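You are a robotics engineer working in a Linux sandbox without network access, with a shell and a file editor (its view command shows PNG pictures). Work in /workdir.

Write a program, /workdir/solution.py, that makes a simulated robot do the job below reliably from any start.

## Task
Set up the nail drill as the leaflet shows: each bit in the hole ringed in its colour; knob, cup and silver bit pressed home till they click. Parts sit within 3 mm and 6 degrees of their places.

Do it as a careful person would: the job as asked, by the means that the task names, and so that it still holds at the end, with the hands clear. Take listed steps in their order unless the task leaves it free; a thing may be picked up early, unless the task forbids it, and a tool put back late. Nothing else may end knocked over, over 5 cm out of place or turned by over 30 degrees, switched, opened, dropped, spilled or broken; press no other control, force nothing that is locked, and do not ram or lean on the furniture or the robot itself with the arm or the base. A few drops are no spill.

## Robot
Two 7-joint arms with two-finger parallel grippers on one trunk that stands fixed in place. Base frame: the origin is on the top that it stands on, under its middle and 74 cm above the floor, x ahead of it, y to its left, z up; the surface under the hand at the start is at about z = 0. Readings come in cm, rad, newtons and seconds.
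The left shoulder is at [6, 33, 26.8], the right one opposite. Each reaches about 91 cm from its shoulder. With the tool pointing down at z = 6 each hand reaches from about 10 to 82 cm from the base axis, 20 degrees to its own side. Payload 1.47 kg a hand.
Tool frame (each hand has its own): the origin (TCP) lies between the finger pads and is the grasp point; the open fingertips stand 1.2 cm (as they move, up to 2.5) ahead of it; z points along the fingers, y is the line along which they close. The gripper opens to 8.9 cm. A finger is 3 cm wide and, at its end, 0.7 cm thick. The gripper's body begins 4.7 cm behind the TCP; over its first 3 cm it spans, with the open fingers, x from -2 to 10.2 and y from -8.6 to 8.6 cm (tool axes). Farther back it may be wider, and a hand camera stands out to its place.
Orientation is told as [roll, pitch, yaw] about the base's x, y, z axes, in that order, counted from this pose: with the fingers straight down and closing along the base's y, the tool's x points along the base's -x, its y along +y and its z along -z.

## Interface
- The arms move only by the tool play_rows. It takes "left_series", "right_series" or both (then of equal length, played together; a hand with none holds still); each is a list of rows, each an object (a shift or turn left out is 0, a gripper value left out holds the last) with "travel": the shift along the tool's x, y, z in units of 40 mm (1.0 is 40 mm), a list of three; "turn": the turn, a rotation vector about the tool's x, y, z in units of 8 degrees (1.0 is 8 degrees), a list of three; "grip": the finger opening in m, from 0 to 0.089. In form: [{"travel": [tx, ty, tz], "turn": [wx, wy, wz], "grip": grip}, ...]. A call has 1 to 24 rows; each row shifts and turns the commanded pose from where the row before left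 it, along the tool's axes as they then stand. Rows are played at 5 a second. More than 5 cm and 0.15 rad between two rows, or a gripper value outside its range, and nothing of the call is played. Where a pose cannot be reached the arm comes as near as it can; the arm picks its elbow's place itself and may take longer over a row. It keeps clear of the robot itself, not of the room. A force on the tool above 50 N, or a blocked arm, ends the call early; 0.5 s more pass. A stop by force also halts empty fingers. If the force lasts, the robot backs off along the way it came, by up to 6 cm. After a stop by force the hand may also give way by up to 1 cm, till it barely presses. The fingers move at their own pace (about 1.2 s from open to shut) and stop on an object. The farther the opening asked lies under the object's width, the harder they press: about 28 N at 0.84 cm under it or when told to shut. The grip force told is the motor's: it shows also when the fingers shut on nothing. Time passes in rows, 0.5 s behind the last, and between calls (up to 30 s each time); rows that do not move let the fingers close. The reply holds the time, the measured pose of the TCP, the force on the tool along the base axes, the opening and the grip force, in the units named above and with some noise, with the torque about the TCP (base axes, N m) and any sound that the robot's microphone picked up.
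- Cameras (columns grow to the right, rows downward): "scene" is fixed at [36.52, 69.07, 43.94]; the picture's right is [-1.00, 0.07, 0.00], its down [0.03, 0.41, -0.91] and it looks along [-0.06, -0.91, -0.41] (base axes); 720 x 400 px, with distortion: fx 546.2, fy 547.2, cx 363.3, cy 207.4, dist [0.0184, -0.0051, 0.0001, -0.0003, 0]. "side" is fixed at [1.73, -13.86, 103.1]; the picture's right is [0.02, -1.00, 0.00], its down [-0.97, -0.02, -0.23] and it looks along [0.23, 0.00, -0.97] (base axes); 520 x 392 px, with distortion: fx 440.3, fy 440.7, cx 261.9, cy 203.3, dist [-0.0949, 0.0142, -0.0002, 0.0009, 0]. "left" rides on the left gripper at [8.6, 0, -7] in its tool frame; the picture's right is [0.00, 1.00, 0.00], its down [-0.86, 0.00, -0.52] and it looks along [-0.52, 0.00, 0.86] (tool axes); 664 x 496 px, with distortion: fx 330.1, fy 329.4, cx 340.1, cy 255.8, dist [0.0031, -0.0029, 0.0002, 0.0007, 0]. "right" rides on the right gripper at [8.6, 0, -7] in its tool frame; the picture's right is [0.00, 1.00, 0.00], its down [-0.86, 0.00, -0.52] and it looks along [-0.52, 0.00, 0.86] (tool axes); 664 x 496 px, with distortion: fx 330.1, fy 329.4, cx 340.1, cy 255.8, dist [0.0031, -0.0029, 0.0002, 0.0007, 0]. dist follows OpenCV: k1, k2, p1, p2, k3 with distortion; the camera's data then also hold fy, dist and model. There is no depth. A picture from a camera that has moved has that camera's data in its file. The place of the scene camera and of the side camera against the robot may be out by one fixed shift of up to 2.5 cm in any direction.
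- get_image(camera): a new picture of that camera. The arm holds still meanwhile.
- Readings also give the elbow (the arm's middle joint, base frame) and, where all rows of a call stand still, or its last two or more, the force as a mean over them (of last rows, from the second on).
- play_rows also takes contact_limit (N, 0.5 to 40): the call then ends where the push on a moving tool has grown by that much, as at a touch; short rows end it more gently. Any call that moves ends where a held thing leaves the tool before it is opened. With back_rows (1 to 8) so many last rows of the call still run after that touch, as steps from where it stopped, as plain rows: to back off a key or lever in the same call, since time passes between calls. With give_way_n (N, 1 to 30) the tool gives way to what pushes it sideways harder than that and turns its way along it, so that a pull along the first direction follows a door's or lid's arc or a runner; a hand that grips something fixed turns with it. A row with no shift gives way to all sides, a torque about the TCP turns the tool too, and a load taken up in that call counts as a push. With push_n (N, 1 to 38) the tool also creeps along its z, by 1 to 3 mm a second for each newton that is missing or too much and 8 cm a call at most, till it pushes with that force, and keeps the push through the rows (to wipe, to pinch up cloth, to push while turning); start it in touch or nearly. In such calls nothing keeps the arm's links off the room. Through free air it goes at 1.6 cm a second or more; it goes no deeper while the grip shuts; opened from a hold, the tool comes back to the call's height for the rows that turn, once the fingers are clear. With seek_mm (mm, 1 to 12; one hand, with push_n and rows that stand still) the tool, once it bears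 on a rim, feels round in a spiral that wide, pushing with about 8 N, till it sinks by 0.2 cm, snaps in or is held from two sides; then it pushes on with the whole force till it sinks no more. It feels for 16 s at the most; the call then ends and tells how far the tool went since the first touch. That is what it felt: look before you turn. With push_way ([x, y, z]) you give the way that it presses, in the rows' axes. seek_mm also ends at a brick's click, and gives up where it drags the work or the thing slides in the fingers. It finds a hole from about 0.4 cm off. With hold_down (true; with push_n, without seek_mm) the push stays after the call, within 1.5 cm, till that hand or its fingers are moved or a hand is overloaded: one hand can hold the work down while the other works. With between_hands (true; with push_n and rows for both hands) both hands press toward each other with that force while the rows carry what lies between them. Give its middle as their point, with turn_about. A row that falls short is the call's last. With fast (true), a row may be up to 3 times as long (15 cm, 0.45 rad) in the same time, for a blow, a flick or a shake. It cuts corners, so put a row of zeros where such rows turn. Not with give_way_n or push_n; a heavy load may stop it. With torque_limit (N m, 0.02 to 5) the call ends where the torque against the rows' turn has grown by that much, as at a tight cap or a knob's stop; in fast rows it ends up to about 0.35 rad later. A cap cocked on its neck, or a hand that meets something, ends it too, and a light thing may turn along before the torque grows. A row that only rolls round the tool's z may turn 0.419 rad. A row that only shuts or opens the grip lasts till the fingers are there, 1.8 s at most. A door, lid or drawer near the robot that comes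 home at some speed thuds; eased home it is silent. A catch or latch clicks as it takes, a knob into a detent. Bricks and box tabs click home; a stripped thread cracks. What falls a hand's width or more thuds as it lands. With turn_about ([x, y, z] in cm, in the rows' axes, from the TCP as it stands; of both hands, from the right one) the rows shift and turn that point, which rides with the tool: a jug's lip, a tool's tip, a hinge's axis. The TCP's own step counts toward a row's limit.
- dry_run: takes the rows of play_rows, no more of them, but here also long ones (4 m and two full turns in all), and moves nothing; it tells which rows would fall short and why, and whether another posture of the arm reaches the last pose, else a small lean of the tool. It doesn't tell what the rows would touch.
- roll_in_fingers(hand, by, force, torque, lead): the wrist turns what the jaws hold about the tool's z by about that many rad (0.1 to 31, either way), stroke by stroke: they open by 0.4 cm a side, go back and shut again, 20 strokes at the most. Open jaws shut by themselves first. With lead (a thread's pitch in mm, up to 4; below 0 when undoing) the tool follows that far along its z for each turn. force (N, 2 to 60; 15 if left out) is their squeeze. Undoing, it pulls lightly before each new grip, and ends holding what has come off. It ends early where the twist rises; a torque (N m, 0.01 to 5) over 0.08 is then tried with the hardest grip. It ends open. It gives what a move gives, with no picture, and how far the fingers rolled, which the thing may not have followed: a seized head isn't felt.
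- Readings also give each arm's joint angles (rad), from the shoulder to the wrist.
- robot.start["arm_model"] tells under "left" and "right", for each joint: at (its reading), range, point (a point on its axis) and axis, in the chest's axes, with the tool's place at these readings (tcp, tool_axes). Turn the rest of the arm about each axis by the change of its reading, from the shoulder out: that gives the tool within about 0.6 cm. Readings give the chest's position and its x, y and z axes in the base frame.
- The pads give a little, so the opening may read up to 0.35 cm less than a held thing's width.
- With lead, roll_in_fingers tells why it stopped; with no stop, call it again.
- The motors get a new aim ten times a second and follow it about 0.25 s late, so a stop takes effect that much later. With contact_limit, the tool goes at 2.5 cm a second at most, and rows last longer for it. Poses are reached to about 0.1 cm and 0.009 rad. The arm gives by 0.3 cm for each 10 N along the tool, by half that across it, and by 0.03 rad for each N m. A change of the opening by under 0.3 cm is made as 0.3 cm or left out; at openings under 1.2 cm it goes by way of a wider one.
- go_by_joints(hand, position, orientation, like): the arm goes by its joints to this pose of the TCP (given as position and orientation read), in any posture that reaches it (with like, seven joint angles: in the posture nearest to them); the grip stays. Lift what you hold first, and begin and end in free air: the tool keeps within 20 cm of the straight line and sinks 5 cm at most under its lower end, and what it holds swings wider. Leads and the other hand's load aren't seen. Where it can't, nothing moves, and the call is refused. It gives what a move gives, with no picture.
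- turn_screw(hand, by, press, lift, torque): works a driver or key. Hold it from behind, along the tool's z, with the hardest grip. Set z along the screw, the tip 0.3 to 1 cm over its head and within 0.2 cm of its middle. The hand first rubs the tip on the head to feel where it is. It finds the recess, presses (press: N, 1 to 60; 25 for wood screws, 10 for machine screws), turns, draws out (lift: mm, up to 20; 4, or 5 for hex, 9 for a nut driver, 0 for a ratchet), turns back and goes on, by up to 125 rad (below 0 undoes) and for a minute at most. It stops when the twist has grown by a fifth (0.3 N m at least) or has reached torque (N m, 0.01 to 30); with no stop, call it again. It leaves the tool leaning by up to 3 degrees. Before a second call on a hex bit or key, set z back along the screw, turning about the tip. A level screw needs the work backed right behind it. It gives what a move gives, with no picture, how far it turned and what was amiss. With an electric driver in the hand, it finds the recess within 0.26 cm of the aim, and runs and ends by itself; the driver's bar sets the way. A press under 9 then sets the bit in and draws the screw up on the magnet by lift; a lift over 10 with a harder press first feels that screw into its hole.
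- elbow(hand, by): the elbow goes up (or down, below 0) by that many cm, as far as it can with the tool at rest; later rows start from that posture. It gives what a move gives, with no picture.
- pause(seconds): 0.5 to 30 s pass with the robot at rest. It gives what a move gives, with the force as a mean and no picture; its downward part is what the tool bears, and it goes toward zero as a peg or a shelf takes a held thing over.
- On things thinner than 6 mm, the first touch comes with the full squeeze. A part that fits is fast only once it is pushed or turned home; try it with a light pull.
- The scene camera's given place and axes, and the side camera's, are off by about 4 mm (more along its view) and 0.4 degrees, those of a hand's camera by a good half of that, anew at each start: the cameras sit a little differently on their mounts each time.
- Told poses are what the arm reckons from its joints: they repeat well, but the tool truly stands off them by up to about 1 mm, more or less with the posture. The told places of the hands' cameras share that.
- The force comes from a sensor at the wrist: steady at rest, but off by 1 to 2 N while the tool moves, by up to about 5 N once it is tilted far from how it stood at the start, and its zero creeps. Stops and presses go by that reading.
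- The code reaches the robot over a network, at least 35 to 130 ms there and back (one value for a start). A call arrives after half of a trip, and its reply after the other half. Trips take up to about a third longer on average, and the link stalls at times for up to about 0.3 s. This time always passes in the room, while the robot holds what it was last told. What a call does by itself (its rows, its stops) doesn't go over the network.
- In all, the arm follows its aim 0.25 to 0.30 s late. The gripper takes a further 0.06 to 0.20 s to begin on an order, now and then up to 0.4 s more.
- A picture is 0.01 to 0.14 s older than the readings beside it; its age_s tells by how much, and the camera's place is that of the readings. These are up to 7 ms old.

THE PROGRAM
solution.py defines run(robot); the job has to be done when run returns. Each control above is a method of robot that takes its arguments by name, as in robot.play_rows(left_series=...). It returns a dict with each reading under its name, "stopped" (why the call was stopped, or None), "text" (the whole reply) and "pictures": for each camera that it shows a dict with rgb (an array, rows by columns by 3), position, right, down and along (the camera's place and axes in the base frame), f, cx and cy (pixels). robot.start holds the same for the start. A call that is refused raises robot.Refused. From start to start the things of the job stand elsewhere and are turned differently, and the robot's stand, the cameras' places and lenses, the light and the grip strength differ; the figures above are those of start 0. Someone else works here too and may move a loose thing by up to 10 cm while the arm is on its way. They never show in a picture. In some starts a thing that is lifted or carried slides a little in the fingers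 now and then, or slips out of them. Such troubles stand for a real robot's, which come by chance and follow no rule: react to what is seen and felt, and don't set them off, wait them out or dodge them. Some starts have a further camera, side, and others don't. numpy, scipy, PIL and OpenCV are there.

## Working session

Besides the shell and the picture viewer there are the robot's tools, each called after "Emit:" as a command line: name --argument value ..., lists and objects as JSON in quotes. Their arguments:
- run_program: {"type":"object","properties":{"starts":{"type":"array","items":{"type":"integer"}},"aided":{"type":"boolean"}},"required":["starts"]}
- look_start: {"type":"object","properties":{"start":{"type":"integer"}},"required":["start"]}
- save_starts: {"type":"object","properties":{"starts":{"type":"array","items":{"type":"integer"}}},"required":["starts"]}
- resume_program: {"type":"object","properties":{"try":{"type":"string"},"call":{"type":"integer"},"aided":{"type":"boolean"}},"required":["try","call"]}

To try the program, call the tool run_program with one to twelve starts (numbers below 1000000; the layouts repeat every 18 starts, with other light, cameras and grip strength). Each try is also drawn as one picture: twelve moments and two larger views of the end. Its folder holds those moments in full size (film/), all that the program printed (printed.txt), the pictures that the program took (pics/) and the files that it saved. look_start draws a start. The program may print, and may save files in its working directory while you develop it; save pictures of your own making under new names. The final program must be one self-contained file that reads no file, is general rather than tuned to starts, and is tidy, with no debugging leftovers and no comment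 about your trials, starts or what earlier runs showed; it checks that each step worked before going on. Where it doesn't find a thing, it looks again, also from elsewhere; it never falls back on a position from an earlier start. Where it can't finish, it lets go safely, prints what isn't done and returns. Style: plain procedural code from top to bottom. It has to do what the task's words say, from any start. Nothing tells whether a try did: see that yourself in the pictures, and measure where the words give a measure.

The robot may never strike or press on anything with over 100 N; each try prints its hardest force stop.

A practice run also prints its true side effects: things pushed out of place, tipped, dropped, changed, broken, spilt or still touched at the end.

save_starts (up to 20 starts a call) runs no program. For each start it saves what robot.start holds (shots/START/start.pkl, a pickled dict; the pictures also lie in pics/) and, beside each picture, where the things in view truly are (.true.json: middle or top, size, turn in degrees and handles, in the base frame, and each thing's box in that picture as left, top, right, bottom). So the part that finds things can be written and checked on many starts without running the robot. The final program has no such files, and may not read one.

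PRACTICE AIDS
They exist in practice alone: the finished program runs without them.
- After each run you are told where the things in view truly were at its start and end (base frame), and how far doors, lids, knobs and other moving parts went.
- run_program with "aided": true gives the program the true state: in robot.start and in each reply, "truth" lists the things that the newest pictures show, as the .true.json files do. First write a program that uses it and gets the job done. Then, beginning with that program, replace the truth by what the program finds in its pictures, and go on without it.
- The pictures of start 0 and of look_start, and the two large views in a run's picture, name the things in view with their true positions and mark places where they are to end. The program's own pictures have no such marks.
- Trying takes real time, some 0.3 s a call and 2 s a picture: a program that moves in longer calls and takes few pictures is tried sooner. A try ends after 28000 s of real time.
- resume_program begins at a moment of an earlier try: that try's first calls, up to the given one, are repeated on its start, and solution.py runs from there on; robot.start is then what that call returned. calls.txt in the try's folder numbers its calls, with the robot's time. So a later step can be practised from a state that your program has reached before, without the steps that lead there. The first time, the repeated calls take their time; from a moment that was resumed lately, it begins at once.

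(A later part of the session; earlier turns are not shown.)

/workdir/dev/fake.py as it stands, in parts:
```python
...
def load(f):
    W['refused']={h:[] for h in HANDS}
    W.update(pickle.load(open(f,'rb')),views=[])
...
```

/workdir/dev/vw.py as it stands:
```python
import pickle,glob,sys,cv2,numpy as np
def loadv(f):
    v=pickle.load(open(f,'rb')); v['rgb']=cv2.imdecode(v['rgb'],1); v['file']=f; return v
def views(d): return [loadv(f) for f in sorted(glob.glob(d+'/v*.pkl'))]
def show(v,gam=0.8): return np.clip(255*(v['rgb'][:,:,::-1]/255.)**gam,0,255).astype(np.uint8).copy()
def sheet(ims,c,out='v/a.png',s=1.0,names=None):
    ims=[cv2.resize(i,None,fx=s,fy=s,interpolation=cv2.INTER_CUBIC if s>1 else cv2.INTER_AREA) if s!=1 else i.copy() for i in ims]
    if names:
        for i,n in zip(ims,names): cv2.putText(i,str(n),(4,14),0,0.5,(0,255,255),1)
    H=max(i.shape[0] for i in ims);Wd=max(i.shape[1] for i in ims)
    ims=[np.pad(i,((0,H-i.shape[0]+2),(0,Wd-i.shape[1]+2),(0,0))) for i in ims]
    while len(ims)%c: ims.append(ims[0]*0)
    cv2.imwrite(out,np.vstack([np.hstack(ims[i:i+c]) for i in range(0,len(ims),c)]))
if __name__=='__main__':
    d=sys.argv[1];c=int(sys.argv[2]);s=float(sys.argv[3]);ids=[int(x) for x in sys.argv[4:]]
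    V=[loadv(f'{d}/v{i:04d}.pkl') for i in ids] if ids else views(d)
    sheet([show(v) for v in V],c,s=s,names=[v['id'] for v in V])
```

```bash
cd /workdir && cat dev/p9_job.py
```

```text
# ---------------------------------------------------------------- taking a part

def review(view, wanted):
    """Measures the wanted part anew, and follows any other thing that has been moved."""
    for name, pose in list(W["at"].items()):
        if name not in W["in"] and name not in (wanted, "leaflet", "rest"):
            skip = (name,) + BENEATH.get(name, ())
            score, weight = judge([view], name, pose, skip)
            if weight[0] > 1 and (score[0] < 0.2 or name == W["in"].get(wanted)):
                moved = search([view], name, near=middle_of(name, pose), radius=11, least=0.45, loyalty=1.3)
                log("review", name, score, weight, pp(pose), "->", None if moved is None else pp(moved))  #DEV
                if moved is not None:
                    found_at(name, moved)
    middle, holder, pose = middle_of(wanted, W["at"][wanted]), W["in"].get(wanted), None
    if holder == "rack":
        along = apply(inv(W["at"]["rack"]), middle)[0]
        pose = search_rack([view], wanted, [min(RACK_SLOTS, key=lambda x: abs(x - along))], 0.14)
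    if pose is None:
        holder, pose = None, search([view], wanted, near=middle, radius=2)
    if pose is None:
        W["last seen"][wanted] = middle
        pose = search([view], wanted, near=middle, radius=11)
    log("recheck", wanted, round(max(one[0] for one in W["found"]), 2), pp(W["at"][wanted]), "->", None if pose is None else pp(pose))  #DEV
    if pose is None:
        forget(wanted, middle)
        raise Trouble(f"the {wanted} is not where it was")
    found_at(wanted, pose, holder)


def forget(name, near):
    W["at"].pop(name, None)
    W["in"].pop(name, None)
    W["last seen"][name], W["views"] = near, []
    W["unseen"][:] = 1


def is_held(hand, name):
    return abs(W["width"][hand] - GRIPS[kind(name)][2] + 0.1) < 0.45


def fetch(name, place):
    """Takes up a part so that it can be brought to its place."""
    width = GRIPS[kind(name)][2]
    for _ in range(4):
        plan = plan_fetch(name, W["at"][name], place)
        if plan["cost"] > 9:
            plan = min(plan, plan_fetch(name, W["at"][name], None), key=lambda one: one["cost"] + 5 * (one is not plan))
        hand = plan["hand"]
        log("plan", name, hand, round(plan["cost"], 1), pp(plan["hold"]))  #DEV
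        if not np.isfinite(plan["cost"]):
            raise Trouble(f"there is no way to take the {name}")
        park(other_hand(hand))
        if abs(W["width"][hand] - width - GAPE) > 0.3:
            set_width(hand, width + GAPE)
        travel(hand, plan["q"])
        review(look(hand), name)
        pose = spun_like(name, W["at"][name], plan["path"][1] @ inv(plan["hold"]))
        path = pick_paths(name, pose[None], plan["hold"][None])[0]
        near = np.linalg.norm(path[0, 1, :3, 3] - plan["path"][1, :3, 3]) < 1.5
        if near and np.linalg.norm(turn_between(path[0, 1], plan["path"][1])) < 0.2 and np.isfinite(
                hand_costs(path, width + GAPE, obstacles((name,)))[0]):
            break
    else:
        raise Trouble(f"the {name} cannot be come at")
    above, tool = path[0]
    touch = is_lying(pose) and width < 2
    move(hand, (between(above, tool, 0.25), 1.5))
    reply = move(hand, (shifted(tool, Z * 0.6), 0.5), (shifted(tool, Z * -0.4 * touch), 0.12 if touch else 0.2), contact_limit=5)
    log("pick landing", W["tool"][hand][:3, 3] - tool[:3, 3])  #DEV
    if W["tool"][hand][2, 3] > tool[2, 3] + 0.4:
        move(hand, (above, 1.5))
        raise Trouble(f"the fingers met something over the {name}: {reply['stopped']}")
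    grip = inv(W["tool"][hand]) @ pose
    set_width(hand, 0)
    if not is_held(hand, name):
        set_width(hand, width + GAPE)
        move(hand, (above, 1.5))
        raise Trouble(f"the fingers did not close on the {name}")
    W["held"][hand] = name, between(inv(plan["hold"]), grip, 0.5)
    del W["at"][name]
    W["in"].pop(name, None)
    rise = above[:3, 3] - tool[:3, 3]
    steady(move(hand, (shifted(W["tool"][hand], 0.35 * rise), 0.5), (shifted(W["tool"][hand], rise), 1.5)), name)


def steady(reply, name):
    if reply["stopped"]:
        raise Trouble(f"stopped with the {name}: {reply['stopped']}")


def rise_clear(hand, height):
    """Straight up; the first step takes up what the arm has given under a push."""
    tool = W["tool"][hand]
    move(hand, (shifted(tool, Z * 1.4), 1.5))
    move(hand, (shifted(W["tool"][hand], Z * (tool[2, 3] + height - W["tool"][hand][2, 3])), 1.5))


def lay_aside(hand, name, place):
    """Leaves the held part on the table, where it can be taken in a better way."""
    plan = plan_aside(hand, name, place)
    if not np.isfinite(plan["cost"]):
        raise Trouble(f"there is no room to lay the {name} down")
    log("aside", name, round(plan["cost"], 1), pp(plan["path"][1]))  #DEV
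    park(other_hand(hand))
    travel(hand, plan["q"])
    set_down(hand, plan["path"][1])


def set_down(hand, tool):
    """Lowers the held part until it touches, and leaves it there."""
    move(hand, (shifted(tool, Z * 0.7), 0.4), (shifted(tool, Z * -0.5), 0.12), contact_limit=4)
    name, grip = W["held"].pop(hand)
    found_at(name, W["tool"][hand] @ grip)
    W["last seen"][name] = W["at"][name][:3, 3]
    set_width(hand, GRIPS[kind(name)][2] + LET_GO)
    rise_clear(hand, 5)


# ---------------------------------------------------------------- measuring a part against its seat

def watch(hand, name, place, high, low):
    """Brings the other hand's camera to where it sees the part and its seat from a second side.

    The working hand will go between the tool poses high and low.
    """
    pose, mouth = shifted(home(place), high[:3, 3] - low[:3, 3]), apply(home(place), Z * place["depth"])
    own = (high @ W["mount"][hand])[:3, 3] - mouth
    distance = 18 + 1.1 * model(name)["reach"]
    slabs, eyes, costs = hand_slabs(high, W["width"][hand]) + occluders(), [], []
    points = np.vstack([pose[:3, 3], mouth + 0.2 * Z, apply(pose, model(name)["skin"])])
    for bearing in np.arange(20) * np.pi / 10:
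        for rise, farther in ((0.35, 0), (0.55, 0), (0.8, 0), (0.45, 8), (0.7, 8)):
            eyes.append(mouth + (distance + farther) * (rot(Z * bearing) @ rot(-Y * rise) @ X))
            unseen = blocked(points, eyes[-1], slabs).any(1)
            across = abs(np.sin(bearing - np.arctan2(own[1], own[0])))
            costs.append(6 * unseen[2:].mean() + 4 * unseen[:2].sum() + 5 * (1 - across) ** 1.5 + farther / 5)
    tools = np.concatenate([viewpoints(other_hand(hand), eye, mouth + 1.5 * Z, 8) for eye in eyes])
    sink = low[:3, 3] - W["tool"][hand][:3, 3]
    wrist = arm_balls(hand, link_poses(hand, W["q"][hand]))[0, 17:]
    reserved = hand_slabs(low, W["width"][hand]) + [post(ball + sink - 4 * Z, ball, 4.5) for ball in wrist]
    crossed = np.maximum(0, SIDE[hand] * (apply(tools, [-25 * Z])[:, 0, 1] - mouth[1]))
    if not stand_at(other_hand(hand), tools, np.repeat(costs, 8) + crossed / 8, reserved):
        print(f"the {name} is watched by one camera only")
    log("watch cost", round(costs[np.linalg.norm(np.array(eyes) - (W["tool"][other_hand(hand)] @ W["mount"][other_hand(hand)])[:3, 3], axis=1).argmin()], 1), "of", round(min(costs), 1))  #DEV


def tool_for(hand, place, height, aim=(0, 0)):
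    """The tool pose that holds the part square over its seat, at a height."""
    name, grip = W["held"][hand]
    return spun_like(name, home(place), W["tool"][hand] @ grip) @ frame((*aim, height)) @ inv(grip)


def height_over(hand, place):
    return (inv(home(place)) @ W["tool"][hand] @ W["held"][hand][1])[2, 3]


def track(views, name, pose, axes, slack, stray, others, tries):
    """Fits a thing from its expected pose and from others round it; gives the best and how well that is borne out.

    Slack tells how far it is likely to be off along and about the axes, and stray how far after a mishap.
    """
    found = []
    for count in range(tries):
        off = W["dice"].normal(0, stray) * (count > 1)
        start = axes @ frame(off[:3], off[3:]) @ inv(axes) @ pose
        fitted, borne, total = fit(views, name, start, np.divide(stray if count else slack, 3), axes,
                                   others=others, spans=(10, 6, 3, 2))
        colour, seen = np.array([agreement(view, name, fitted[None], 0 * open_pixels(view), others) for view in views])[..., 0].T
        score = borne * (colour @ seen / (seen.sum() + 0.01)) ** 0.5 * min(1, total / 60)
        change = inv(axes) @ fitted @ inv(pose) @ axes
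        surprise = np.sum((np.r_[change[:3, 3], turn_between(np.eye(4), change)] / np.add(slack, 0.003)) ** 2)
        found.append((score * (0.8 + 0.2 * np.exp(-surprise / 8)) * (0.95 if count else 1), score, fitted, count, borne, total))
        if count == 0 and found[0][0] > 0.72:
            break
    best = max(found, key=lambda one: one[0])
    log("    track", name, np.round([best[1], best[4], best[5]], 2), "try", best[3], "first", round(found[0][1], 2), "moved", (inv(axes) @ best[2] @ inv(pose) @ axes)[:3, 3], np.degrees(turn_between(pose, best[2]) @ axes[:3, :3]))  #DEV
    return best[2], best[1]


def look_at_seat(hand, name, place, pose):
    """Pictures of both hands' cameras, brought into accord by how each shows the part's holder."""
    holder, views = place["holder"], [{**look(one), "shadow": 0.8} for one in (hand, other_hand(hand))]
    others = occluders((holder, name)) + slabs_of(name, pose) * (name != "hood")
    axes = W["at"][holder] @ frame(model(holder)["middle"])
    slack = np.array((0.2, 0.2, 0.15, 0, 0, 0.02 * (holder != "cup")) if holder != "handpiece" else (0.2, 0.2, 0.2, 0.03, 0.03, 0))
    seen, score = track(views, holder, W["at"][holder], axes, slack, 3 * slack, others, 5)
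    if score < 0.25:
        seen = search(views, "base", 2, W["at"]["base"][:3, 3], 11)
        if seen is not None:
            found_at("base", seen)
        raise Trouble(f"the {holder} is not where it was")
    mouth = seen @ place["foot"] @ frame(Z * place["depth"])
    own = align([(views[0], holder, seen)], (0.06, 0.06, 0.06, 0.002, 0.002, 0.002), mouth, others, (4, 3, 2))[0]
    place_at(holder, shifted(seen, (own @ mouth - mouth)[:3, 3]))
    slack = np.array((0.2, 0.2, 0.2, 0.008, 0.008, 0.008))
    seen = track(views[1:], holder, W["at"][holder], views[1]["camera"], slack, 1.5 * slack, others, 6)[0]
    log("    view shifts", (own @ mouth - mouth)[:3, 3], (seen @ inv(W["at"][holder]) @ mouth - mouth)[:3, 3])  #DEV
    views[1]["camera"] = W["at"][holder] @ inv(seen) @ views[1]["camera"]
    return views


def measure_grip(hand, place):
    """Finds how the part sits in the fingers; tells how far its foot is off the seat's axis."""
    name, grip = W["held"][hand]
    if not is_held(hand, name):
        raise Trouble(f"the {name} left the fingers")
    pose, angular = W["tool"][hand] @ grip, name in ("block", "hood")
    views = look_at_seat(hand, name, place, pose)
    axes, slack = pose @ frame(Z * GRIPS[kind(name)][0]), (0.1, 0.06, 0.1, 0.02, 0.035, 0.015 * angular)
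    for stray, tries in (((0.3, 0.15, 0.4, 0.06, 0.1, 0.03 * angular), 12), ((0.7, 0.15, 0.8, 0.15, 0.45, 0.03 * angular), 40)):
        seen, score = track(views, name, pose, axes, slack, stray, occluders(), tries)
        if score > 0.35:
            pose = seen
            break
    keep(views, [(name, seen), (place["holder"], W["at"][place["holder"]])])  #DEV
    W["held"][hand] = name, inv(W["tool"][hand]) @ pose
    log("  part vs seat", round(score, 2), pp(inv(home(place)) @ pose))  #DEV
    return np.linalg.norm(apply(inv(home(place)) @ pose, [0 * Z, Z])[:, :2], axis=1).max()


def measure_seated(hand, name, place):
    """Finds a part that has been let go at its seat; tells how high it stands over it."""
    angular = name in ("block", "hood")
    slack, stray = (0.1, 0.1, 0.15, 0.03, 0.03, 0.01 * angular), (0.15, 0.15, 0.5, 0.06, 0.06, 0.02 * angular)
    views = look_at_seat(hand, name, place, W["at"][name])
    axes = W["at"][name] @ frame(Z * place["depth"])
    seen, score = track(views, name, W["at"][name], axes, slack, stray, occluders((name,)), 10)
    keep(views, [(name, seen), (place["holder"], W["at"][place["holder"]])])  #DEV
    log("PLACED", name, round(score, 2), pp(inv(home(place)) @ seen))  #DEV
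    offset = inv(home(place)) @ seen
    if score < 0.3 or np.linalg.norm(apply(offset, Z * place["depth"])[:2]) > 0.5:
        forget(name, seen[:3, 3])
        raise Trouble(f"the {name} is not seen in its place")
    W["at"][name] = seen if name == "handpiece" else frame(seen[:3, 3], Z * yaw_of(seen))
    return offset[2, 3] + angular * max(0, 7.5 * abs(offset[2, 0]) - 0.1)


# ---------------------------------------------------------------- putting a part in its place

def bring_over(hand, name, place):
    """Carries a part over its seat, with the other hand watching."""
    for _ in range(3):
        cost, _, q = plan_placing(hand, name, inv(W["held"][hand][1])[None], place)
        if cost[0] > 9:
            break
        park(other_hand(hand))
        travel(hand, q[0])
        watch(hand, name, place, tool_for(hand, place, place["depth"] + 0.7), tool_for(hand, place, 0))
        measure_grip(hand, place)
        path = np.array([[tool_for(hand, place, place["depth"] + 4.5), tool_for(hand, place, lowest(hand, place))]])
        if np.isfinite(hand_costs(path, W["width"][hand] + LET_GO, obstacles((name,)))[0]):
            return steady(move(hand, (tool_for(hand, place, place["depth"] + 4), 0.8)), name)
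    lay_aside(hand, name, place)
    raise Trouble(f"the {name} has to be taken anew")


def lowest(hand, place):
    """How near to its seat the held part can be brought."""
    name, grip = W["held"][hand]
    return short_by(name, inv(grip)[None], place)[0]


def downward(hand, place):
    return (W["tool"][hand][:3, :3].T @ -home(place)[:3, 2]).tolist()


def insert(hand, name, place):
    """Lowers a part into or onto its seat by feel, aiming anew where it lands on the rim."""
    depth, slim = place["depth"], name.endswith("bit")
    for aim in np.array([(0, 0), (0, 0), (1, 0), (-1, 0), (0, 0.8), (0, -0.8), (0, 0)]) * (0.15 if slim else 0.06):
        for _ in range(3):
            move(hand, (tool_for(hand, place, depth + 0.8), 0.5), contact_limit=6)
            if measure_grip(hand, place) < 0.2:
                break
        end = lowest(hand, place) if lowest(hand, place) > 0.2 else -0.25
        legs = [(depth + 0.35, 0.25), (max(depth - 0.5, end), 0.12)]
        legs += [(height, step) for height, step in ((end + 0.55, 0.3), (end, 0.12)) if height < depth - 0.5]
        move(hand, *[(tool_for(hand, place, height, aim), step) for height, step in legs], contact_limit=7)
        log("  inserted to", round(height_over(hand, place), 2), "short", round(lowest(hand, place), 2), "of", depth, pp(inv(home(place)) @ W["tool"][hand] @ W["held"][hand][1]))  #DEV
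        if height_over(hand, place) > depth - 0.3 and is_held(hand, name) and not slim:
            reply = play(hand, [{}] * 4, push_n=8, seek_mm=3, push_way=downward(hand, place))
            log("  sought to", round(height_over(hand, place), 2), pp(inv(home(place)) @ W["tool"][hand] @ W["held"][hand][1]), said(reply))  #DEV
        if height_over(hand, place) < depth - 0.3 and measure_grip(hand, place) < 0.4 and height_over(hand, place) < depth - 0.2:
            return
        move(hand, (shifted(W["tool"][hand], Z * max(0.3, depth + 0.6 - height_over(hand, place))), 0.4))
    raise Trouble(f"the {name} does not go in")


def press_on_top(hand, name, place, force):
    """Pushes a part that stands in its seat with the fingertips."""
    width, pose = max(0.0, GRIPS[kind(name)][2] - 1.3) * (name == "cup"), home(place)
    top = apply(W["at"][name], Z * model(name)["edge"][:, 2].max())
    holds = np.array([frame(turn=Y * (np.pi - tilt)) @ frame(-Z * fingertip(width)) for tilt in (0, -0.1, 0.1)])
    paths = pick_paths(name, frame(top + 0.3 * Z, pose[:3, :3]) @ spins(name), holds)
    cost, paths, q = best_paths(hand, paths, width, obstacles((name,)), np.array([[0], [1], [1]]))
    if np.isfinite(cost.min()):
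        park(other_hand(hand))
        travel(hand, q[cost.argmin()])
        set_width(hand, width)
        tool = paths[cost.argmin(), 1]
        move(hand, (shifted(tool, Z * 0.3), 0.5), (shifted(tool, Z * -0.8), 0.12), contact_limit=4)
        reply = play(hand, [{}] * 8, push_n=force, push_way=downward(hand, place))
        log("  pressed on top", force, W["tool"][hand][:3, 3] - tool[:3, 3], said(reply)[1:])  #DEV
        rise_clear(hand, 4)
        set_width(hand, GRIPS[kind(name)][2] + GAPE)
        watch(hand, name, place, W["tool"][hand], W["tool"][hand])


def deliver(hand, name, place):
    """Brings the held part home, lets go and checks it; one that stands proud is pushed again."""
    bring_over(hand, name, place)
    clicks = W["clicks"]
    insert(hand, name, place)
    for force in (10, 18, 28):
        if hand in W["held"]:
            for push in (22, 34) if place["click"] else (force,):
                if W["clicks"] == clicks if place["click"] else height_over(hand, place) > lowest(hand, place) + 0.2:
                    reply = play(hand, [{}] * 8, push_n=push, push_way=downward(hand, place))
                    log("  pressed", push, "to", round(height_over(hand, place), 2), said(reply)[1:])  #DEV
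            short, grip = lowest(hand, place), W["held"].pop(hand)[1]
            found_at(name, spun_like(name, home(place), W["tool"][hand] @ grip), place["holder"])
            set_width(hand, GRIPS[kind(name)][2] + LET_GO)
            rise_clear(hand, 6.5 if name in ("hood", "handpiece") else 4.5)
        else:
            press_on_top(hand, name, place, force + 10)
        proud = measure_seated(hand, name, place)
        if proud < 0.3 and W["clicks"] > clicks if place["click"] else proud < 0.2:
            return
        if force < 28 and not place["click"]:
            tool = shifted(W["at"][name] @ inv(grip), Z * max(0, short - proud))
            move(hand, (shifted(tool, Z * 3.5), 1.5))
            move(hand, (tool, 0.3), contact_limit=5)
            set_width(hand, 0)
            W["held"][hand] = name, inv(W["tool"][hand]) @ W["at"].pop(name)
    W["faults"].append(f"the {name} is not pressed home")


def recover():
    """Lifts a held part clear after a mishap, and notes if it has left the fingers."""
    for hand, (name, _) in list(W["held"].items()):
        set_width(hand, 0)
        if not is_held(hand, name):
            forget(name, W["tool"][hand][:3, 3])
            del W["held"][hand]
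            set_width(hand, GRIPS[kind(name)][2] + GAPE)
        if free_room(hand, W["q"][hand], obstacles((name,)))[0] < 2.5:
            rise_clear(hand, 6)


def set_in(name, place):
    """Gets one part into its place, in several attempts if need be."""
    for attempt in range(7):
        try:
            if not W["held"]:
                if attempt in (3, 5) and name in W["at"]:
                    W["mistaken"] += [(name, middle_of(name, W["at"][name]))] * (attempt == 5)
                    forget(name, W["at"][name][:3, 3])
                hunt([name], W["last seen"].get(name, W["at"]["base"][:3, 3]), 15)
                if name not in W["at"]:
                    return W["faults"].append(f"the {name} is not found")
                fetch(name, place)
            return deliver(next(iter(W["held"])), name, place)
        except Trouble as trouble:
            log("TROUBLE", trouble)  #DEV
            print(trouble)
            recover()
    raise Trouble(f"the {name} could not be set in")


def read_rings():
    """The hole of each bit, by the colours of the rings on the block."""
    block, colours = W["at"]["block"], ["green", "yellow", "pink", "blue", "white", "red"]
    circle = 0.55 * np.array([rot(Z * angle) @ X for angle in np.arange(12) * np.pi / 6])
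    rings = apply(block, (np.c_[HOLES, [BLOCK_TOP] * 6][:, None] + circle).reshape(-1, 3))
    for turn in (0, 0.4):
        if look_closely(rings.mean(0), [rot(Z * (turn + i * np.pi / 4)) @ X for i in range(8)], 22):
            view = W["views"][-1]
            pixels = project(view, apply(fit([view], "block", block, ON_TOP)[0] @ inv(block), rings))
            tints = np.median(sample(shades(view), pixels).reshape(6, -1, 3), axis=1)[:, 1:]
            unlike = np.linalg.norm(tints[:, None] - [COLOURS[colour][1:3] for colour in colours], axis=2)
            holes, chosen = linear_sum_assignment(unlike ** 2)
            log("rings", [colours[i] for i in chosen], unlike[holes, chosen], tints.ravel())  #DEV
            if unlike[holes, chosen].max() < 0.6:
                return {colours[i] + " bit": seat("block", HOLES[hole], BLOCK_TOP, 1.5) for hole, i in zip(holes, chosen)}
    raise Trouble("the rings on the block cannot be read")


def let_go_safely():
    """Puts down whatever is still held."""
    for hand, (name, grip) in list(W["held"].items()):
        try:
            lay_aside(hand, name, None)
        except Trouble:
            set_down(hand, shifted(W["tool"][hand], -Z * apply(W["tool"][hand] @ grip, model(name)["skin"])[:, 2].min()))


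SEATS = {"block": seat("base", RECESS, BASE_TOP, 0.6),
         "orange sleeve 1": seat("block", PEGS[0], BLOCK_TOP + 1.4, 1.4, hole=False),
         "purple sleeve 1": seat("block", PEGS[2], BLOCK_TOP + 1.4, 1.4, hole=False),
         "orange sleeve 2": seat("block", PEGS[1], BLOCK_TOP + 1.4, 1.4, hole=False),
         "purple sleeve 2": seat("block", PEGS[3], BLOCK_TOP + 1.4, 1.4, hole=False),
         "hood": seat("block", (0, 0), BLOCK_TOP, 1.4, hole=False),
         "knob": seat("base", SHAFT, BASE_TOP + 1, 0.95, hole=False, click=True),
         "brush": seat("base", BRUSH_HOLE, BASE_TOP, 1.8),
         "cup": seat("base", WELL, BASE_TOP, 0.8, click=True),
         "handpiece": seat("cup", (0, 0), 4.4, 4),
         "silver bit": seat("handpiece", (0, 0), 12, 1.6, click=True)}
BITS = ["red bit", "blue bit", "green bit", "yellow bit", "pink bit", "white bit"]


def run(robot):
    steps, seats = ["block"] + BITS + list(SEATS)[1:], dict(SEATS)
    if not resumed(robot):  #DEV
        begin(robot)
    else:  #DEV
        steps = W.get("steps") or [name for name in steps if name not in W["done"]]  #DEV
        seats.update(W.get("seats") or {c + " bit": seat("block", HOLES[i], BLOCK_TOP, 1.5) for i, c in enumerate("green yellow pink blue white red".split())}, **SEATS)  #DEV
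    try:
        if not RESUME:  #DEV
            survey()
            steps[1:7] = sorted(BITS, key=lambda name: not is_lying(W["at"].get(name, np.eye(4))))
        while steps:
            W["steps"], W["seats"] = steps, seats  #DEV
            checkpoint()  #DEV
            if steps[0] not in seats:
                seats.update(read_rings())
            if seats[steps[0]]["holder"] not in W["at"]:
                raise Trouble(f"the {steps[0]} has nothing to go into")
            set_in(steps[0], seats[steps[0]])
            steps.pop(0)
        for hand in HANDS:
            park(hand)
    except Trouble as trouble:
        W["faults"].append(str(trouble))
        let_go_safely()
    except Exception:  #DEV
        log(_tb.format_exc())  #DEV
    faults = W["faults"] + [f"the {name} is not set in" for name in steps]
    print("Not done: " + "; ".join(faults) if faults else "The nail drill is set up.")
    log("END", faults[:3], len(faults))  #DEV
```

```bash
cd /workdir && cat dev/log.py dev/env.py dev/fake.py dev/lg.sh dev/seg.sh dev/res.sh dev/ks.py; ls runs | tail -8; ls shots | head -40; nproc
```

```text
# ================================================================ development only
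import pickle as _pickle, time as _time, traceback as _tb
_LOG = open("log.txt", "a", buffering=1)
_T0 = _time.time()
_N = [0]
np.set_printoptions(precision=2, suppress=True, linewidth=200)


def log(*a):
    print(f"[{_N[0]:4d} {W.get('clock', 0):6.1f} {_time.time() - _T0:5.0f} cpu{_time.process_time():4.0f}]", *a, file=_LOG)


def pp(p):
    return f"{p[:3, 3].round(2)} z{p[:3, 2].round(3)} yaw{np.degrees(yaw_of(p)):.1f}"


class _Spy:
    def __init__(self, robot):
        self.r, self.start, self.Refused = robot, robot.start, robot.Refused

    def __getattr__(self, name):
        def call(**k):
            _N[0] += 1
            try:
                r = getattr(self.r, name)(**k)
            except self.Refused as e:
                _N[0] -= 1
                log("   REFUSED", name, str(e)[:200], np.round(k.get("like", 0), 2))
                raise
            W["clock"] = r.get("clock", W.get("clock", 0))
            if "truth" in r:
                W["truth"] = r["truth"]
            if name in ("play_rows", "go_by_joints"):
                h = k.get("hand") or ("left" if "left_series" in k else "right")
                o = {a: b for a, b in k.items() if a not in ("hand", "left_series", "right_series", "position", "orientation", "like")}
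                n = len(k.get(h + "_series", []))
                extra = [l for l in r["text"].split("\n") if any(w in l.lower() for w in ("sound", "click", "thud", "short", "left the", "slid", "heard", "seek", "touch"))]
                dq = f" dq{np.abs(np.subtract(k['like'], r[h + '_joint angles'])).max():.2f} q{np.round(r[h + '_joint angles'], 1)}" if "like" in k else ""
                log("   ", name[:4], h[0], n, o or "", r[h + "_position"], "F", r[h + "_contact_force"], "w", r[h + "_width"], "g", r[h + "_gripper_force"], dq,
                    "STOP " + str(r["stopped"])[:90] if r["stopped"] else "", [e[:200] for e in extra] or "")
            elif name == "dry_run":
                log("    dry", r["text"][:200])
            return r
        return call


_look = look


def look(hand):
    v = _look(hand)
    v["id"] = _N[0]
    d = {k: x for k, x in v.items() if k in ("hand", "rgb", "tool", "camera", "focal", "centre", "dist", "width", "q", "id", "other hand")}
    d["at"], d["held"], d["mount"], d["truth"] = dict(W["at"]), dict(W["held"]), dict(W["mount"]), W.get("truth")
    d["rgb"] = cv2.imencode(".png", d["rgb"])[1]
    _pickle.dump(d, open(f"v{_N[0]:04d}.pkl", "wb"))
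    log("    look", hand, pp(v["tool"]))
    return v


_begin = begin


def begin(robot):
    _begin(_Spy(robot))


def keep(views, items):
    """Saves crops with the fitted outlines."""
    ims = []
    for v in views:
        n, p = items[0]
        u = project(v, apply(p, model(n)["skin"]))
        c, h = (u.min(0) + u.max(0)) / 2, max(60, np.ptp(u, axis=0).max() * 0.75)
        s = 200 / h
        M = np.array([[s, 0, 200 - s * c[0]], [0, s, 200 - s * c[1]]])
        im = cv2.warpAffine((255 * (v["rgb"][:, :, ::-1] / 255.) ** 0.7).astype(np.uint8), M, (400, 400), flags=cv2.INTER_CUBIC)
        for k, (n, p) in enumerate(items):
            loc, st = contours(v, n, p, occluders((n,)))
            for e in project(v, apply(p, loc)) @ M[:, :2].T + M[:, 2]:
                cv2.circle(im, (int(e[0] * 16), int(e[1] * 16)), 12, (0, 255, 0) if k == 0 else (0, 200, 255), -1, cv2.LINE_AA, 4)
        ims.append(im)
    im = np.hstack(ims)
    cv2.putText(im, f"{_N[0]} {items[0][0]}", (4, 14), 0, 0.5, (0, 0, 255), 1)
    cv2.imwrite(f"k{_N[0]:04d}.jpg", im)


RESUME = None


def checkpoint():
    d = {k: v for k, v in W.items() if k not in ("robot", "views", "models", "found")}
    _pickle.dump(d, open(f"c{_N[0]:04d}.pkl", "wb"))
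    log("checkpoint")


def resumed(robot):
    if RESUME:
        W.update(_pickle.load(open(RESUME, "rb")), robot=_Spy(robot), views=[])
        _N[0] = int(RESUME[-8:-4])
        W.setdefault("refused", {h: [] for h in HANDS})
        W.setdefault("clicks", 0), W.setdefault("faults", []), W.setdefault("mistaken", [])
        note(robot.start)
    return RESUME


def said(reply):
    return [l[:400] for l in reply["text"].split("\n") if l and not l.startswith(("left_", "right_", "chest", "clock"))]
import sys,os,pickle,glob,time,json
sys.path.insert(0,'/workdir/dev')
for _f in sorted(glob.glob('/workdir/dev/p[0-9]_*.py')): exec(compile(open(_f).read(),_f,'exec'))
from vw import *
np.set_printoptions(precision=3,suppress=True,linewidth=180)
class _R: pass
def setup(layout=0):
    r=_R(); r.start=pickle.load(open(f'/workdir/shots/{layout%18}/start.pkl','rb')); begin(r)
setup(0)
def oldview(f,hand,width=8.87):
    p=pickle.load(open(f,'rb')); cam=told_camera(p)
    return prepare(dict(hand=hand,rgb=p['rgb'],tool=cam@inv(W['told mount'][hand]),camera=cam,focal=np.array([p['f'],p['fy']]),centre=np.array([p['cx'],p['cy']]),dist=p['dist'],width=width,id=os.path.basename(f)[:-4]))
_prep=prepare
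def prepare(v):
    if 'other hand' not in v:
        o=other_hand(v['hand']);v['other hand']=hand_slabs(tool_poses(o,v['q'][o])[0],8.9) if 'q' in v else []
    return _prep(v)
def log(*a): pass
def lv(d,i): return prepare(loadv(f'{d}/v{i:04d}.pkl'))
def overlay(v,items,centre=None,h=None,size=440,others=(),gam=0.7,found=False):
    """items: list of (name, pose)"""
    P=[(n,p,contours(v,n,p,others)) for n,p in items]
    if centre is None:
        n,p=items[0]; u=project(v,apply(p,model(n)['skin'])); centre=(u.min(0)+u.max(0))/2
        if h is None: h=max(14,(u.max(0)-u.min(0)).max()*0.62)
    s=size/(2*h)
    M=np.array([[s,0,size/2-s*centre[0]],[0,s,size/2-s*centre[1]]])
    im=cv2.warpAffine(show(v,gam),M,(size,size),flags=cv2.INTER_CUBIC)
    for n,p,(loc,st) in P:
        if not len(loc): continue
        a=project(v,apply(p,loc-st*0.22))@M[:,:2].T+M[:,2]; b=project(v,apply(p,loc+st*0.22))@M[:,:2].T+M[:,2]
        for x,y in zip(a,b): cv2.line(im,tuple(int(t*16) for t in x),tuple(int(t*16) for t in y),(0,255,0),1,cv2.LINE_AA,4)
    return im
def pp(p): return f"{p[:3,3].round(2)} z{p[:3,2].round(3)} yaw{np.degrees(yaw_of(p)):.1f}"
TN={'nail drill base':'base','bit block':'block','green bullet bit':'green bit','yellow barrel bit':'yellow bit','blue ball bit':'blue bit','red drum bit':'red bit','wire brush':'brush','orange sanding sleeve':'orange sleeve','purple sanding sleeve':'purple sleeve','clear hood':'hood','drill handpiece':'handpiece','speed knob':'knob','charging cup':'cup','bit strip':'rack','pink cone bit':'pink bit','white flame bit':'white bit','handpiece rest':'rest','silver carbide bit':'silver bit','nail drill leaflet':'leaflet'}
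def true_pose(x):
    n=TN[x['name']]; R=rot(Z*np.radians(x['yaw']))@rot(X*np.radians(x['tilt'] if x['tilt']>10 else 0))
    if n=='leaflet': return n,frame(x['centre'],R)@frame((0,-x['size'][1]/2,-x['size'][2]/2))
    p=frame(x['centre'],R)@frame((0,0,-x['size'][2]/2))
    if x['tilt']==0 and x['foot_top_z'][0]==0: p[2,3]=0
    return n,p
def truth_of(V):
    T={}
    for v in V:
        for x in v.get('truth') or []:
            if x['name'] not in TN: print('unknown',x);continue
            n,p=true_pose(x)
            if 'sleeve' in n:
                k=[m for m in T if m.startswith(n) and np.linalg.norm(T[m][:3,3]-p[:3,3])<1]
                n=k[0] if k else n+' '+str(1+sum(m.startswith(n) for m in T))
            T.setdefault(n,p)
    return T
exec(open('/workdir/dev/env.py').read())
VERB=[0]
def log(*a):
    if VERB[0]: print(*a)
def keep(*a): pass
def checkpoint(): pass
COUNT=dict(swing=0)
def swing(hand,goal):
    W['q'][hand]=goal; W['tool'][hand]=tool_poses(hand,goal)[0]; COUNT['swing']+=1; return True
def move(hand,*legs,width=None,**o):
    for goal,_ in legs:
        q,ok=solve(hand,goal[None],W['q'][hand][None],12)
        if not ok[0]: print('   !! move not reached',hand)
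        W['q'][hand]=q[0]; W['tool'][hand]=goal.copy()
    if width is not None: W['width'][hand]=width
    return dict(stopped=None,text='click')
def set_width(hand,w):
    W['width'][hand]=w if w>0 else GRIPS[kind(W['wanted'])][2]
    return dict(stopped=None,text='')
def play(hand,rows,**o): return dict(stopped=None,text='click')
def look(hand): return None
def review(view,wanted): W['wanted']=wanted
def measure_grip(hand,place): return 0
def look_at_seat(*a): return []
def track(views,name,pose,*a): return pose,1
def load(f):
    W['refused']={h:[] for h in HANDS}
    W.update(pickle.load(open(f,'rb')),views=[])
_route=route
def route(hand,goal):
    t=time.time();w=_route(hand,goal)
    if w is None and VERB[0]:
        sl=obstacles(W["held"].get(hand, ())[:1]);e=np.array([W['q'][hand],goal])
        print('   noroute',hand,e.round(2).tolist(),'room',free_room(hand,e,sl),'arm',arm_room(hand,e,sl),pp(W['tool'][hand]),'->',pp(tool_poses(hand,goal)[0]),round(time.time()-t,1))
        pickle.dump(({k:v for k,v in W.items() if k not in('robot','models','views')},hand,goal),open('/tmp/noroute.pkl','wb'))
        if VERB[0]>1: sys.exit()
    return w
def job(steps):
    for n,p in steps:
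        t=time.time();COUNT['swing']=0
        try: set_in(n,p)
        except Trouble as e:
            print('FAIL',e);W['held'].clear();W['at'][n]=home(p);W['in'][n]=p['holder']
            for h in HANDS: swing(h,W['park'][h])
        log('time',n,round(time.time()-t,1),COUNT)
def brief(steps):
    global log,print
    out=[];_p=print
    def log(*a):
        k=a[0].strip()
        if k=='plan': out.append(f"{a[1][:4]}:{a[2][0]}{a[3]}")
        if k=='aside': out.append(f"ASIDE{a[2]}")
        if k=='stand_at': out.append('x')
        if k=='watch cost': out.append(f"w{a[1]}/{a[3]}")
        if k=='TROUBLE' and 'anew' not in str(a[1]): out.append(f"[{a[1]}]")
        if k=='time': out.append(f"({a[2]:.0f}s) |")
    print=lambda *a: out.append('FAIL') if a[0]=='FAIL' else None
    job(steps);print=_p;print(' '.join(out))
#!/bin/bash
# lg.sh run [pattern]  : the essentials of a log
grep -E "${2:-PLACED|TROUBLE|GAVE|inserted|press|Error|line [0-9]|aside|REFUSED|STOP.*(50|block|left the)}" /workdir/runs/$1/log.txt | sed -E 's/^\[ *([0-9]+)[^]]*\] */\1 /' | cut -c1-${3:-170}
#!/bin/bash
# seg.sh RUN lo hi [exclude] [width]
awk -v lo=$2 -v hi=$3 '{s=$0; sub(/^\[ */,"",s); n=s+0; if(n>=lo&&n<=hi)print}' /workdir/runs/$1/log.txt | grep -vE "${4:-go_b|look|checkp|view shifts|track (block|base|cup|handp)}" | sed -E "s/'push_way[^}]*//; s/^\[ *([0-9]+)[^]]*\] */\1 /; s/stopped in row ([0-9]+).*/row \1/; s/\[.(left|right) joints allow[^]]*\]//; s/'contact_limit'/cl/" | cut -c1-${5:-200}
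#!/bin/bash
# res.sh rundir call
cd /workdir; dev/build.sh; printf "RESUME = '/workdir/runs/$1/c%04d.pkl'\n" $2 >> solution.py; ls runs/$1/c$(printf %04d $2).pkl
import sys,glob,cv2,numpy as np
sys.path.insert(0,'/workdir/dev')
from vw import sheet
d=sys.argv[1]; lo=int(sys.argv[2]) if len(sys.argv)>2 else 0; hi=int(sys.argv[3]) if len(sys.argv)>3 else 9999
c=int(sys.argv[4]) if len(sys.argv)>4 else 2; s=float(sys.argv[5]) if len(sys.argv)>5 else 0.8
fs=[f for f in sorted(glob.glob(f'/workdir/runs/{d}/k*.jpg')) if lo<=int(f[-8:-4])<=hi]
sheet([cv2.imread(f) for f in fs],c,out='/workdir/v/a.png',s=s); print(len(fs))
017_start0
018_start0
019_start1
019_start2
019_start3
019_start4
019_start5
019_start6
0
1
10
11
12
13
14
15
16
17
2
3
4
5
6
7
8
9
2
```

View /workdir/start0/pics/000_scene.png

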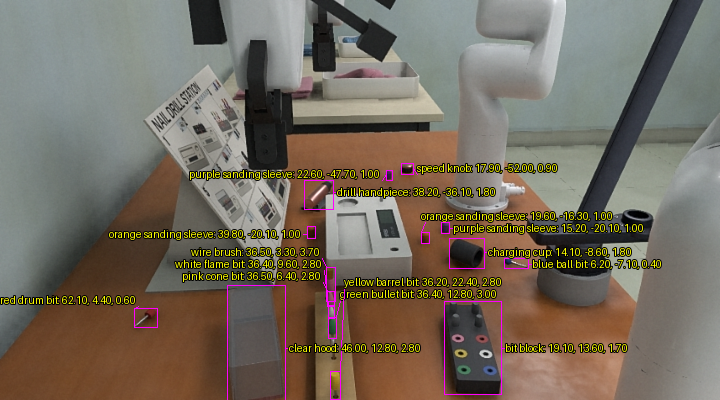

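```bash
cd /workdir && cat > dev/t31.py <<'E'
exec(open('/workdir/dev/env.py').read())
for L in range(18):
    s=pickle.load(open(f'/workdir/shots/{L}/start.pkl','rb'))
    T={}
    for f in glob.glob(f'/workdir/shots/{L}/pics/*.true.json'):
        d=json.load(open(f))
        for x in (d if isinstance(d,list) else d.get('things',d.get('truth',[]))):
            T.setdefault(x['name'],x)
    b=T.get('nail drill base'); l=T.get('nail drill leaflet')
    print(L,s['left_position'],s['right_position'],'base',b and (b['centre'],b['yaw']),'leaf',l and l['centre'],len(T),list(s['pictures']))
E
python dev/t31.py; ls shots/0 shots/0/pics; ls runs/019_start5 | head -5; ls runs/019_start5 | wc -l
```

```text
0 [41.12, 21.27, 31.12] [36.42, -14.4, 32.48] base None leaf None 14 ['scene', 'right', 'left', 'side']
1 [45.81, -6.38, 23.27] [18.64, -70.98, 34.14] base None leaf None 14 ['scene', 'right', 'left', 'side']
2 [37.19, 52.25, 36.34] [46.28, 2.29, 35.26] base None leaf None 16 ['scene', 'right', 'left', 'side']
3 [6.79, 73.07, 36.09] [39.05, 3.15, 27.89] base None leaf None 14 ['scene', 'right', 'left', 'side']
4 [40.64, 22.13, 26.6] [35.39, -16.69, 35.22] base None leaf None 14 ['scene', 'right', 'left', 'side']
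5 [39.03, 24.99, 29.84] [46.25, -1.75, 35.21] base None leaf None 14 ['scene', 'right', 'left', 'side']
6 [37.51, 11.21, 34.9] [41.95, -33.03, 26.1] base None leaf None 14 ['scene', 'right', 'left', 'side']
7 [40.94, 21.58, 32.88] [38.26, -8.39, 33.38] base None leaf None 14 ['scene', 'right', 'left', 'side']
8 [38.61, 6.47, 33.78] [35.35, -29.96, 33.29] base None leaf None 14 ['scene', 'right', 'left', 'side']
9 [41.61, 20.32, 29.33] [36.25, -14.89, 34.7] base None leaf None 14 ['scene', 'right', 'left', 'side']
10 [42.14, 19.13, 28.1] [38.45, -7.41, 30.48] base None leaf None 14 ['scene', 'right', 'left', 'side']
11 [38.97, 24.97, 28.17] [37.43, -11.45, 31.99] base None leaf None 14 ['scene', 'right', 'left', 'side']
12 [43.31, 16.27, 29.86] [43.16, -16.58, 30.13] base None leaf None 14 ['scene', 'right', 'left', 'side']
13 [45.18, 27.01, 29.8] [35.63, -16.33, 35.31] base None leaf None 14 ['scene', 'right', 'left', 'side']
14 [6.83, 73.03, 32.87] [38.58, 6.5, 30.5] base None leaf None 14 ['scene', 'right', 'left', 'side']
15 [43.29, 16.39, 26.88] [34.9, -17.8, 35.38] base None leaf None 14 ['scene', 'right', 'left', 'side']
16 [47.19, 45.18, 32.35] [46.22, -2.92, 28.32] base None leaf None 14 ['scene', 'right', 'left', 'side']
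17 [35.33, 29.9, 33.0] [38.14, -8.84, 30.87] base None leaf None 14 ['scene', 'right', 'left', 'side']
shots/0:
pics
start.pkl

shots/0/pics:
000_left.json
000_left.png
000_left.true.json
000_right.json
000_right.png
000_right.true.json
000_scene.json
000_scene.png
000_scene.true.json
000_side.json
000_side.png
000_side.true.json
c0034.pkl
c0066.pkl
calls.txt
film
film.png
37
```

```bash
cd /workdir && dev/lg.sh 019_start1 "." 220 | head -30; dev/lg.sh 019_start5 "found|recheck|rings|PLACED|END" 200 | head -40
```

```text
1 play l 5  [45.76, -6.35, 40.0] F [0.0, 0.0, 0.1] w 8.88 g 0.0   
2 look left [45.76 -6.34 40.01] z[-0.  0. -1.] yaw-180.0
3 play l 1  [45.76, -6.35, 40.01] F [0.3, -0.3, -0.1] w 5.0 g 0.0   
4 look left [45.76 -6.34 40.01] z[-0.  0. -1.] yaw-180.0
5 play l 1  [45.76, -6.34, 40.0] F [-0.2, -0.1, 0.2] w 2.0 g 0.0   
6 look left [45.76 -6.34 40.  ] z[-0.  0. -1.] yaw-180.0
7 play l 1  [45.76, -6.34, 39.99] F [-0.2, 0.0, 0.1] w 8.88 g 0.1   
7 calib left 0.76 [ 0.16 -0.17  0.15]
8 play r 2  [18.58, -70.97, 39.98] F [0.0, 0.0, -0.2] w 8.88 g 0.0   
9 look right [ 18.59 -70.91  39.98] z[ 0.  0. -1.] yaw-180.0
10 play r 1  [18.58, -70.97, 39.99] F [-0.1, 0.0, -0.1] w 5.0 g 0.0   
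11 look right [ 18.59 -70.91  39.98] z[ 0.  0. -1.] yaw-180.0
12 play r 1  [18.58, -70.97, 39.98] F [-0.1, 0.1, -0.1] w 2.0 g 0.0   
13 look right [ 18.59 -70.91  39.98] z[ 0.  0. -1.] yaw-180.0
14 play r 1  [18.58, -70.97, 39.98] F [0.0, 0.0, -0.2] w 8.88 g 0.0   
14 calib right 0.81 [ 0.32 -0.01 -0.02]
15 go_b l 0  [28.32, 13.64, 45.02] F [-0.2, 0.1, -0.1] w 8.88 g 0.1  dq0.05 q[-0.1 -0.6  0.4  1.9  0.4  1.9 -1.2]  
16 go_b l 0  [30.34, 24.11, 38.08] F [-0.7, 0.2, -1.0] w 8.88 g 0.1  dq0.03 q[-0.3 -1.   0.1  2.4  0.5  1.6 -1.2]  
17 look left [30.36 24.11 38.12] z[ 0.18 -0.39 -0.9 ] yaw-58.7
17 stand_at the right arm has no free way
17 stand_at the right arm has no free way
17 stand_at the right arm has no free way
17 stand_at the right arm has no free way
17 stand_at the right arm has no free way
17 stand_at the right arm has no free way
17 stand_at the right arm has no free way
18 go_b l 0  [38.24, 19.26, 37.6] F [-0.7, 0.1, -1.1] w 8.88 g 0.0  dq0.00 q[-0.1 -1.   0.3  2.5  0.5  1.  -0.7]  
19 look left [38.3  19.27 37.6 ] z[ 0.5  -0.27 -0.82] yaw-43.5
19 stand_at the right arm has no free way
19 stand_at the right arm has no free way
25 found base 0.77 [30.51 -0.09  0.07] z[0. 0. 1.] yaw-90.0
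27 found rack 0.61 [35.15 33.86  0.01] z[0. 0. 1.] yaw-83.4
27 found block 0.43 [ 7.19 19.02 -0.03] z[0. 0. 1.] yaw127.5
27 found handpiece 0.47 [ 33.85 -16.07   1.81] z[ 0.5  -0.87  0.  ] yaw30.0
27 found hood 0.76 [51.81 27.03  0.  ] z[0. 0. 1.] yaw171.3
27 found cup 0.69 [18.33  4.14  1.82] z[-0.87 -0.49  0.  ] yaw-60.6
27 found knob 0.55 [ 26.41 -32.21   0.  ] z[0. 0. 1.] yaw36.4
27 found purple sleeve 1 0.74 [ 28.7  -19.57   0.01] z[0. 0. 1.] yaw127.0
27 found orange sleeve 1 0.67 [ 25.03 -20.3   -0.  ] z[0. 0. 1.] yaw-123.6
27 found orange sleeve 2 0.51 [ 17.24 -37.08   0.  ] z[0. 0. 1.] yaw-48.3
31 found red bit 0.61 [45.58  6.48  0.6 ] z[-0.13 -0.99  0.  ] yaw-7.6
31 found blue bit 0.56 [33.21 46.74  0.12] z[0.8  0.59 0.13] yaw126.3
34 found purple sleeve 2 0.73 [  4.27 -24.1   -0.  ] z[0. 0. 1.] yaw-22.5
40 recheck block 0.48 [ 7.19 19.02 -0.03] z[0. 0. 1.] yaw127.5 -> [ 7.23 19.16 -0.01] z[0. 0. 1.] yaw127.2
45 REFUSED go_by_joints it found no way there; nothing moved [ 1.74 -0.5  -0.27  2.54  1.36 -0.29  0.36]
46 REFUSED go_by_joints it found no way there; nothing moved [ 1.74 -0.5  -0.27  2.54  1.36 -0.29  0.36]
48 REFUSED go_by_joints it found no way there; nothing moved [ 0.84 -0.1  -0.    2.46 -0.    0.78  2.41]
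48 REFUSED go_by_joints it found no way there; nothing moved [ 1.27 -0.3  -0.12  2.5   0.67  0.26  1.4 ]
66 PLACED block 0.45 [0.07 0.05 0.03] z[ 0.   -0.01  1.  ] yaw0.0
69 rings ['yellow', 'green', 'red', 'white', 'blue', 'pink'] [1.13 0.82 0.08 0.1  0.55 0.07] [-0.48  0.51 -0.5   0.52  0.53  0.44 -0.49  0.52 -0.5   0.52 -0.    0.63]
71 rings ['blue', 'green', 'red', 'yellow', 'white', 'pink'] [0.54 0.83 0.08 1.15 0.11 0.07] [-0.5   0.54 -0.5   0.53  0.52  0.44 -0.49  0.53 -0.49  0.53  0.01  0.64]
71 END ['the rings on the block cannot be read', 'the red bit is not set in', 'the blue bit is not set in'] 17
```

```bash
cd /workdir && ls runs | tr '\n' ' '; echo; ls runs/*/c0*.pkl | awk -F/ '{print $2}' | uniq -c | tr '\n' ' '; echo; cat dev/t27.py | head -40; grep -n "out of reach" runs/019_start3/calls.txt | head -2 | cut -c1-600; head -c 600 shots/3/pics/000_scene.true.json
```

```text
002_start12 003_start0 004_start0 005_start0 006_start10 006_start13 006_start17 006_start7 007_start0 007_start12 008_start19 008_start20 008_start21 008_start22 008_start23 008_start24 008_start25 008_start26 008_start27 008_start28 008_start29 008_start31 009_start0 009_start25 009_start29 010_start0 011_start0 012_start0 013_start0 014_start0 015_start0 016_start0 017_start0 018_start0 019_start1 019_start2 019_start3 019_start4 019_start5 019_start6 
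      3 010_start0       2 011_start0       4 013_start0      14 014_start0       1 015_start0       1 016_start0       2 017_start0       2 018_start0      17 019_start2      16 019_start3      17 019_start4       2 019_start5      17 019_start6 
exec(open('/workdir/dev/env.py').read())
import re
ok=[];bad=[]
for f in sorted(glob.glob('/workdir/runs/01[0-9]_*/log.txt'))+sorted(glob.glob('/workdir/runs/02[0-9]_*/log.txt')):
    L=open(f).read().split('\n'); cur={}
    for i,l in enumerate(L):
        m=re.search(r'go_b ([lr]) .* dq([\d.]+) q\[([^\]]*)\]',l)
        if m: cur[m[1]]=np.array(m[3].split(),float); ok.append((m[1],cur[m[1]],float(m[2])))
        m=re.search(r'  REFUSED go_by.*moved \[([-0-9. ]*)\]',l)
        if m:
            h=next((re.search(r'go_b ([lr])',x)[1] for x in L[i:] if 'go_b ' in x),'l')
            t=next((x for x in L[i:i+30] if 'TROUBLE the' in x or 'go_b ' in x),'')
            if 'TROUBLE' in t: h='l' if 'left' in t else 'r'
            bad.append((h,np.array(m[1].replace(',',' ').split(),float),cur.get(h),f[14:25]))
pickle.dump((ok,bad),open('/workdir/dev/refusals.pkl','wb'))
H={'l':'left','r':'right'}
def feats(h,q):
    hand=H[h]; c,r=robot_balls(hand,q[None]); link=np.r_[ARM_BALLS[:,0],np.full(len(r)-len(ARM_BALLS),7)]
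    near,far=link<4,link>5; lo,hi=W['arm'][hand]['range']
    own=ball_gaps(c[:,far],r[far],c[:,near],r[near])[0]
    g=gaps(c[0],TRUNK)-r
    return own,g[(link>3)&(link<6)].min(),g[link>5].min(),np.minimum(q-lo,hi-q).min(),*tool_poses(hand,q)[0][:3,3]
print(W['arm']['left']['range'])
U=[]
for h,q,c,f in bad:
    for u in U:
        if u[0]==h and np.abs(u[1]-q).max()<0.1: u[2]+=1; u[3]=min(u[3],np.abs(c-q).max() if c is not None else 9); break
    else: U.append([h,q,1,np.abs(c-q).max() if c is not None else 9,f])
for h,q,n,dist,f in U:
    if dist<0.7 or n>3: print(f,h,n,round(dist,1),q,np.round(feats(h,q),1))
F=np.array([feats(h,q) for h,q,dq in ok]); print(len(ok),len(U),np.percentile(F[:,:4],(0,0.5,2,5),axis=0).round(1).tolist())
{"time_s": 0.0, "things": [{"name": "bit block", "centre": [19.0, 50.8, 1.7], "size": [15.0, 5.0, 3.4], "yaw": -137.0, "tilt": 0, "foot_top_z": [0.0, 3.4], "box": [303, 173, 362, 200]}, {"name": "green bullet bit", "centre": [31.9, 57.9, 3.0], "size": [1.0, 1.0, 4.7], "yaw": 83.0, "tilt": 3, "foot_top_z": [0.6, 5.3], "box": [382, 161, 386, 173]}, {"name": "yellow barrel bit", "centre": [33.1, 67.4, 2.8], "size": [1.0, 1.0, 4.4], "yaw": 83.0, "tilt": 3, "foot_top_z": [0.6, 5.0], "box": [386, 150, 390, 161]}, {"name": "pink cone bit", "centre": [31.2, 51.5, 2.8], "size": [0.9, 0.9, 4.3], "yaw": 
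```

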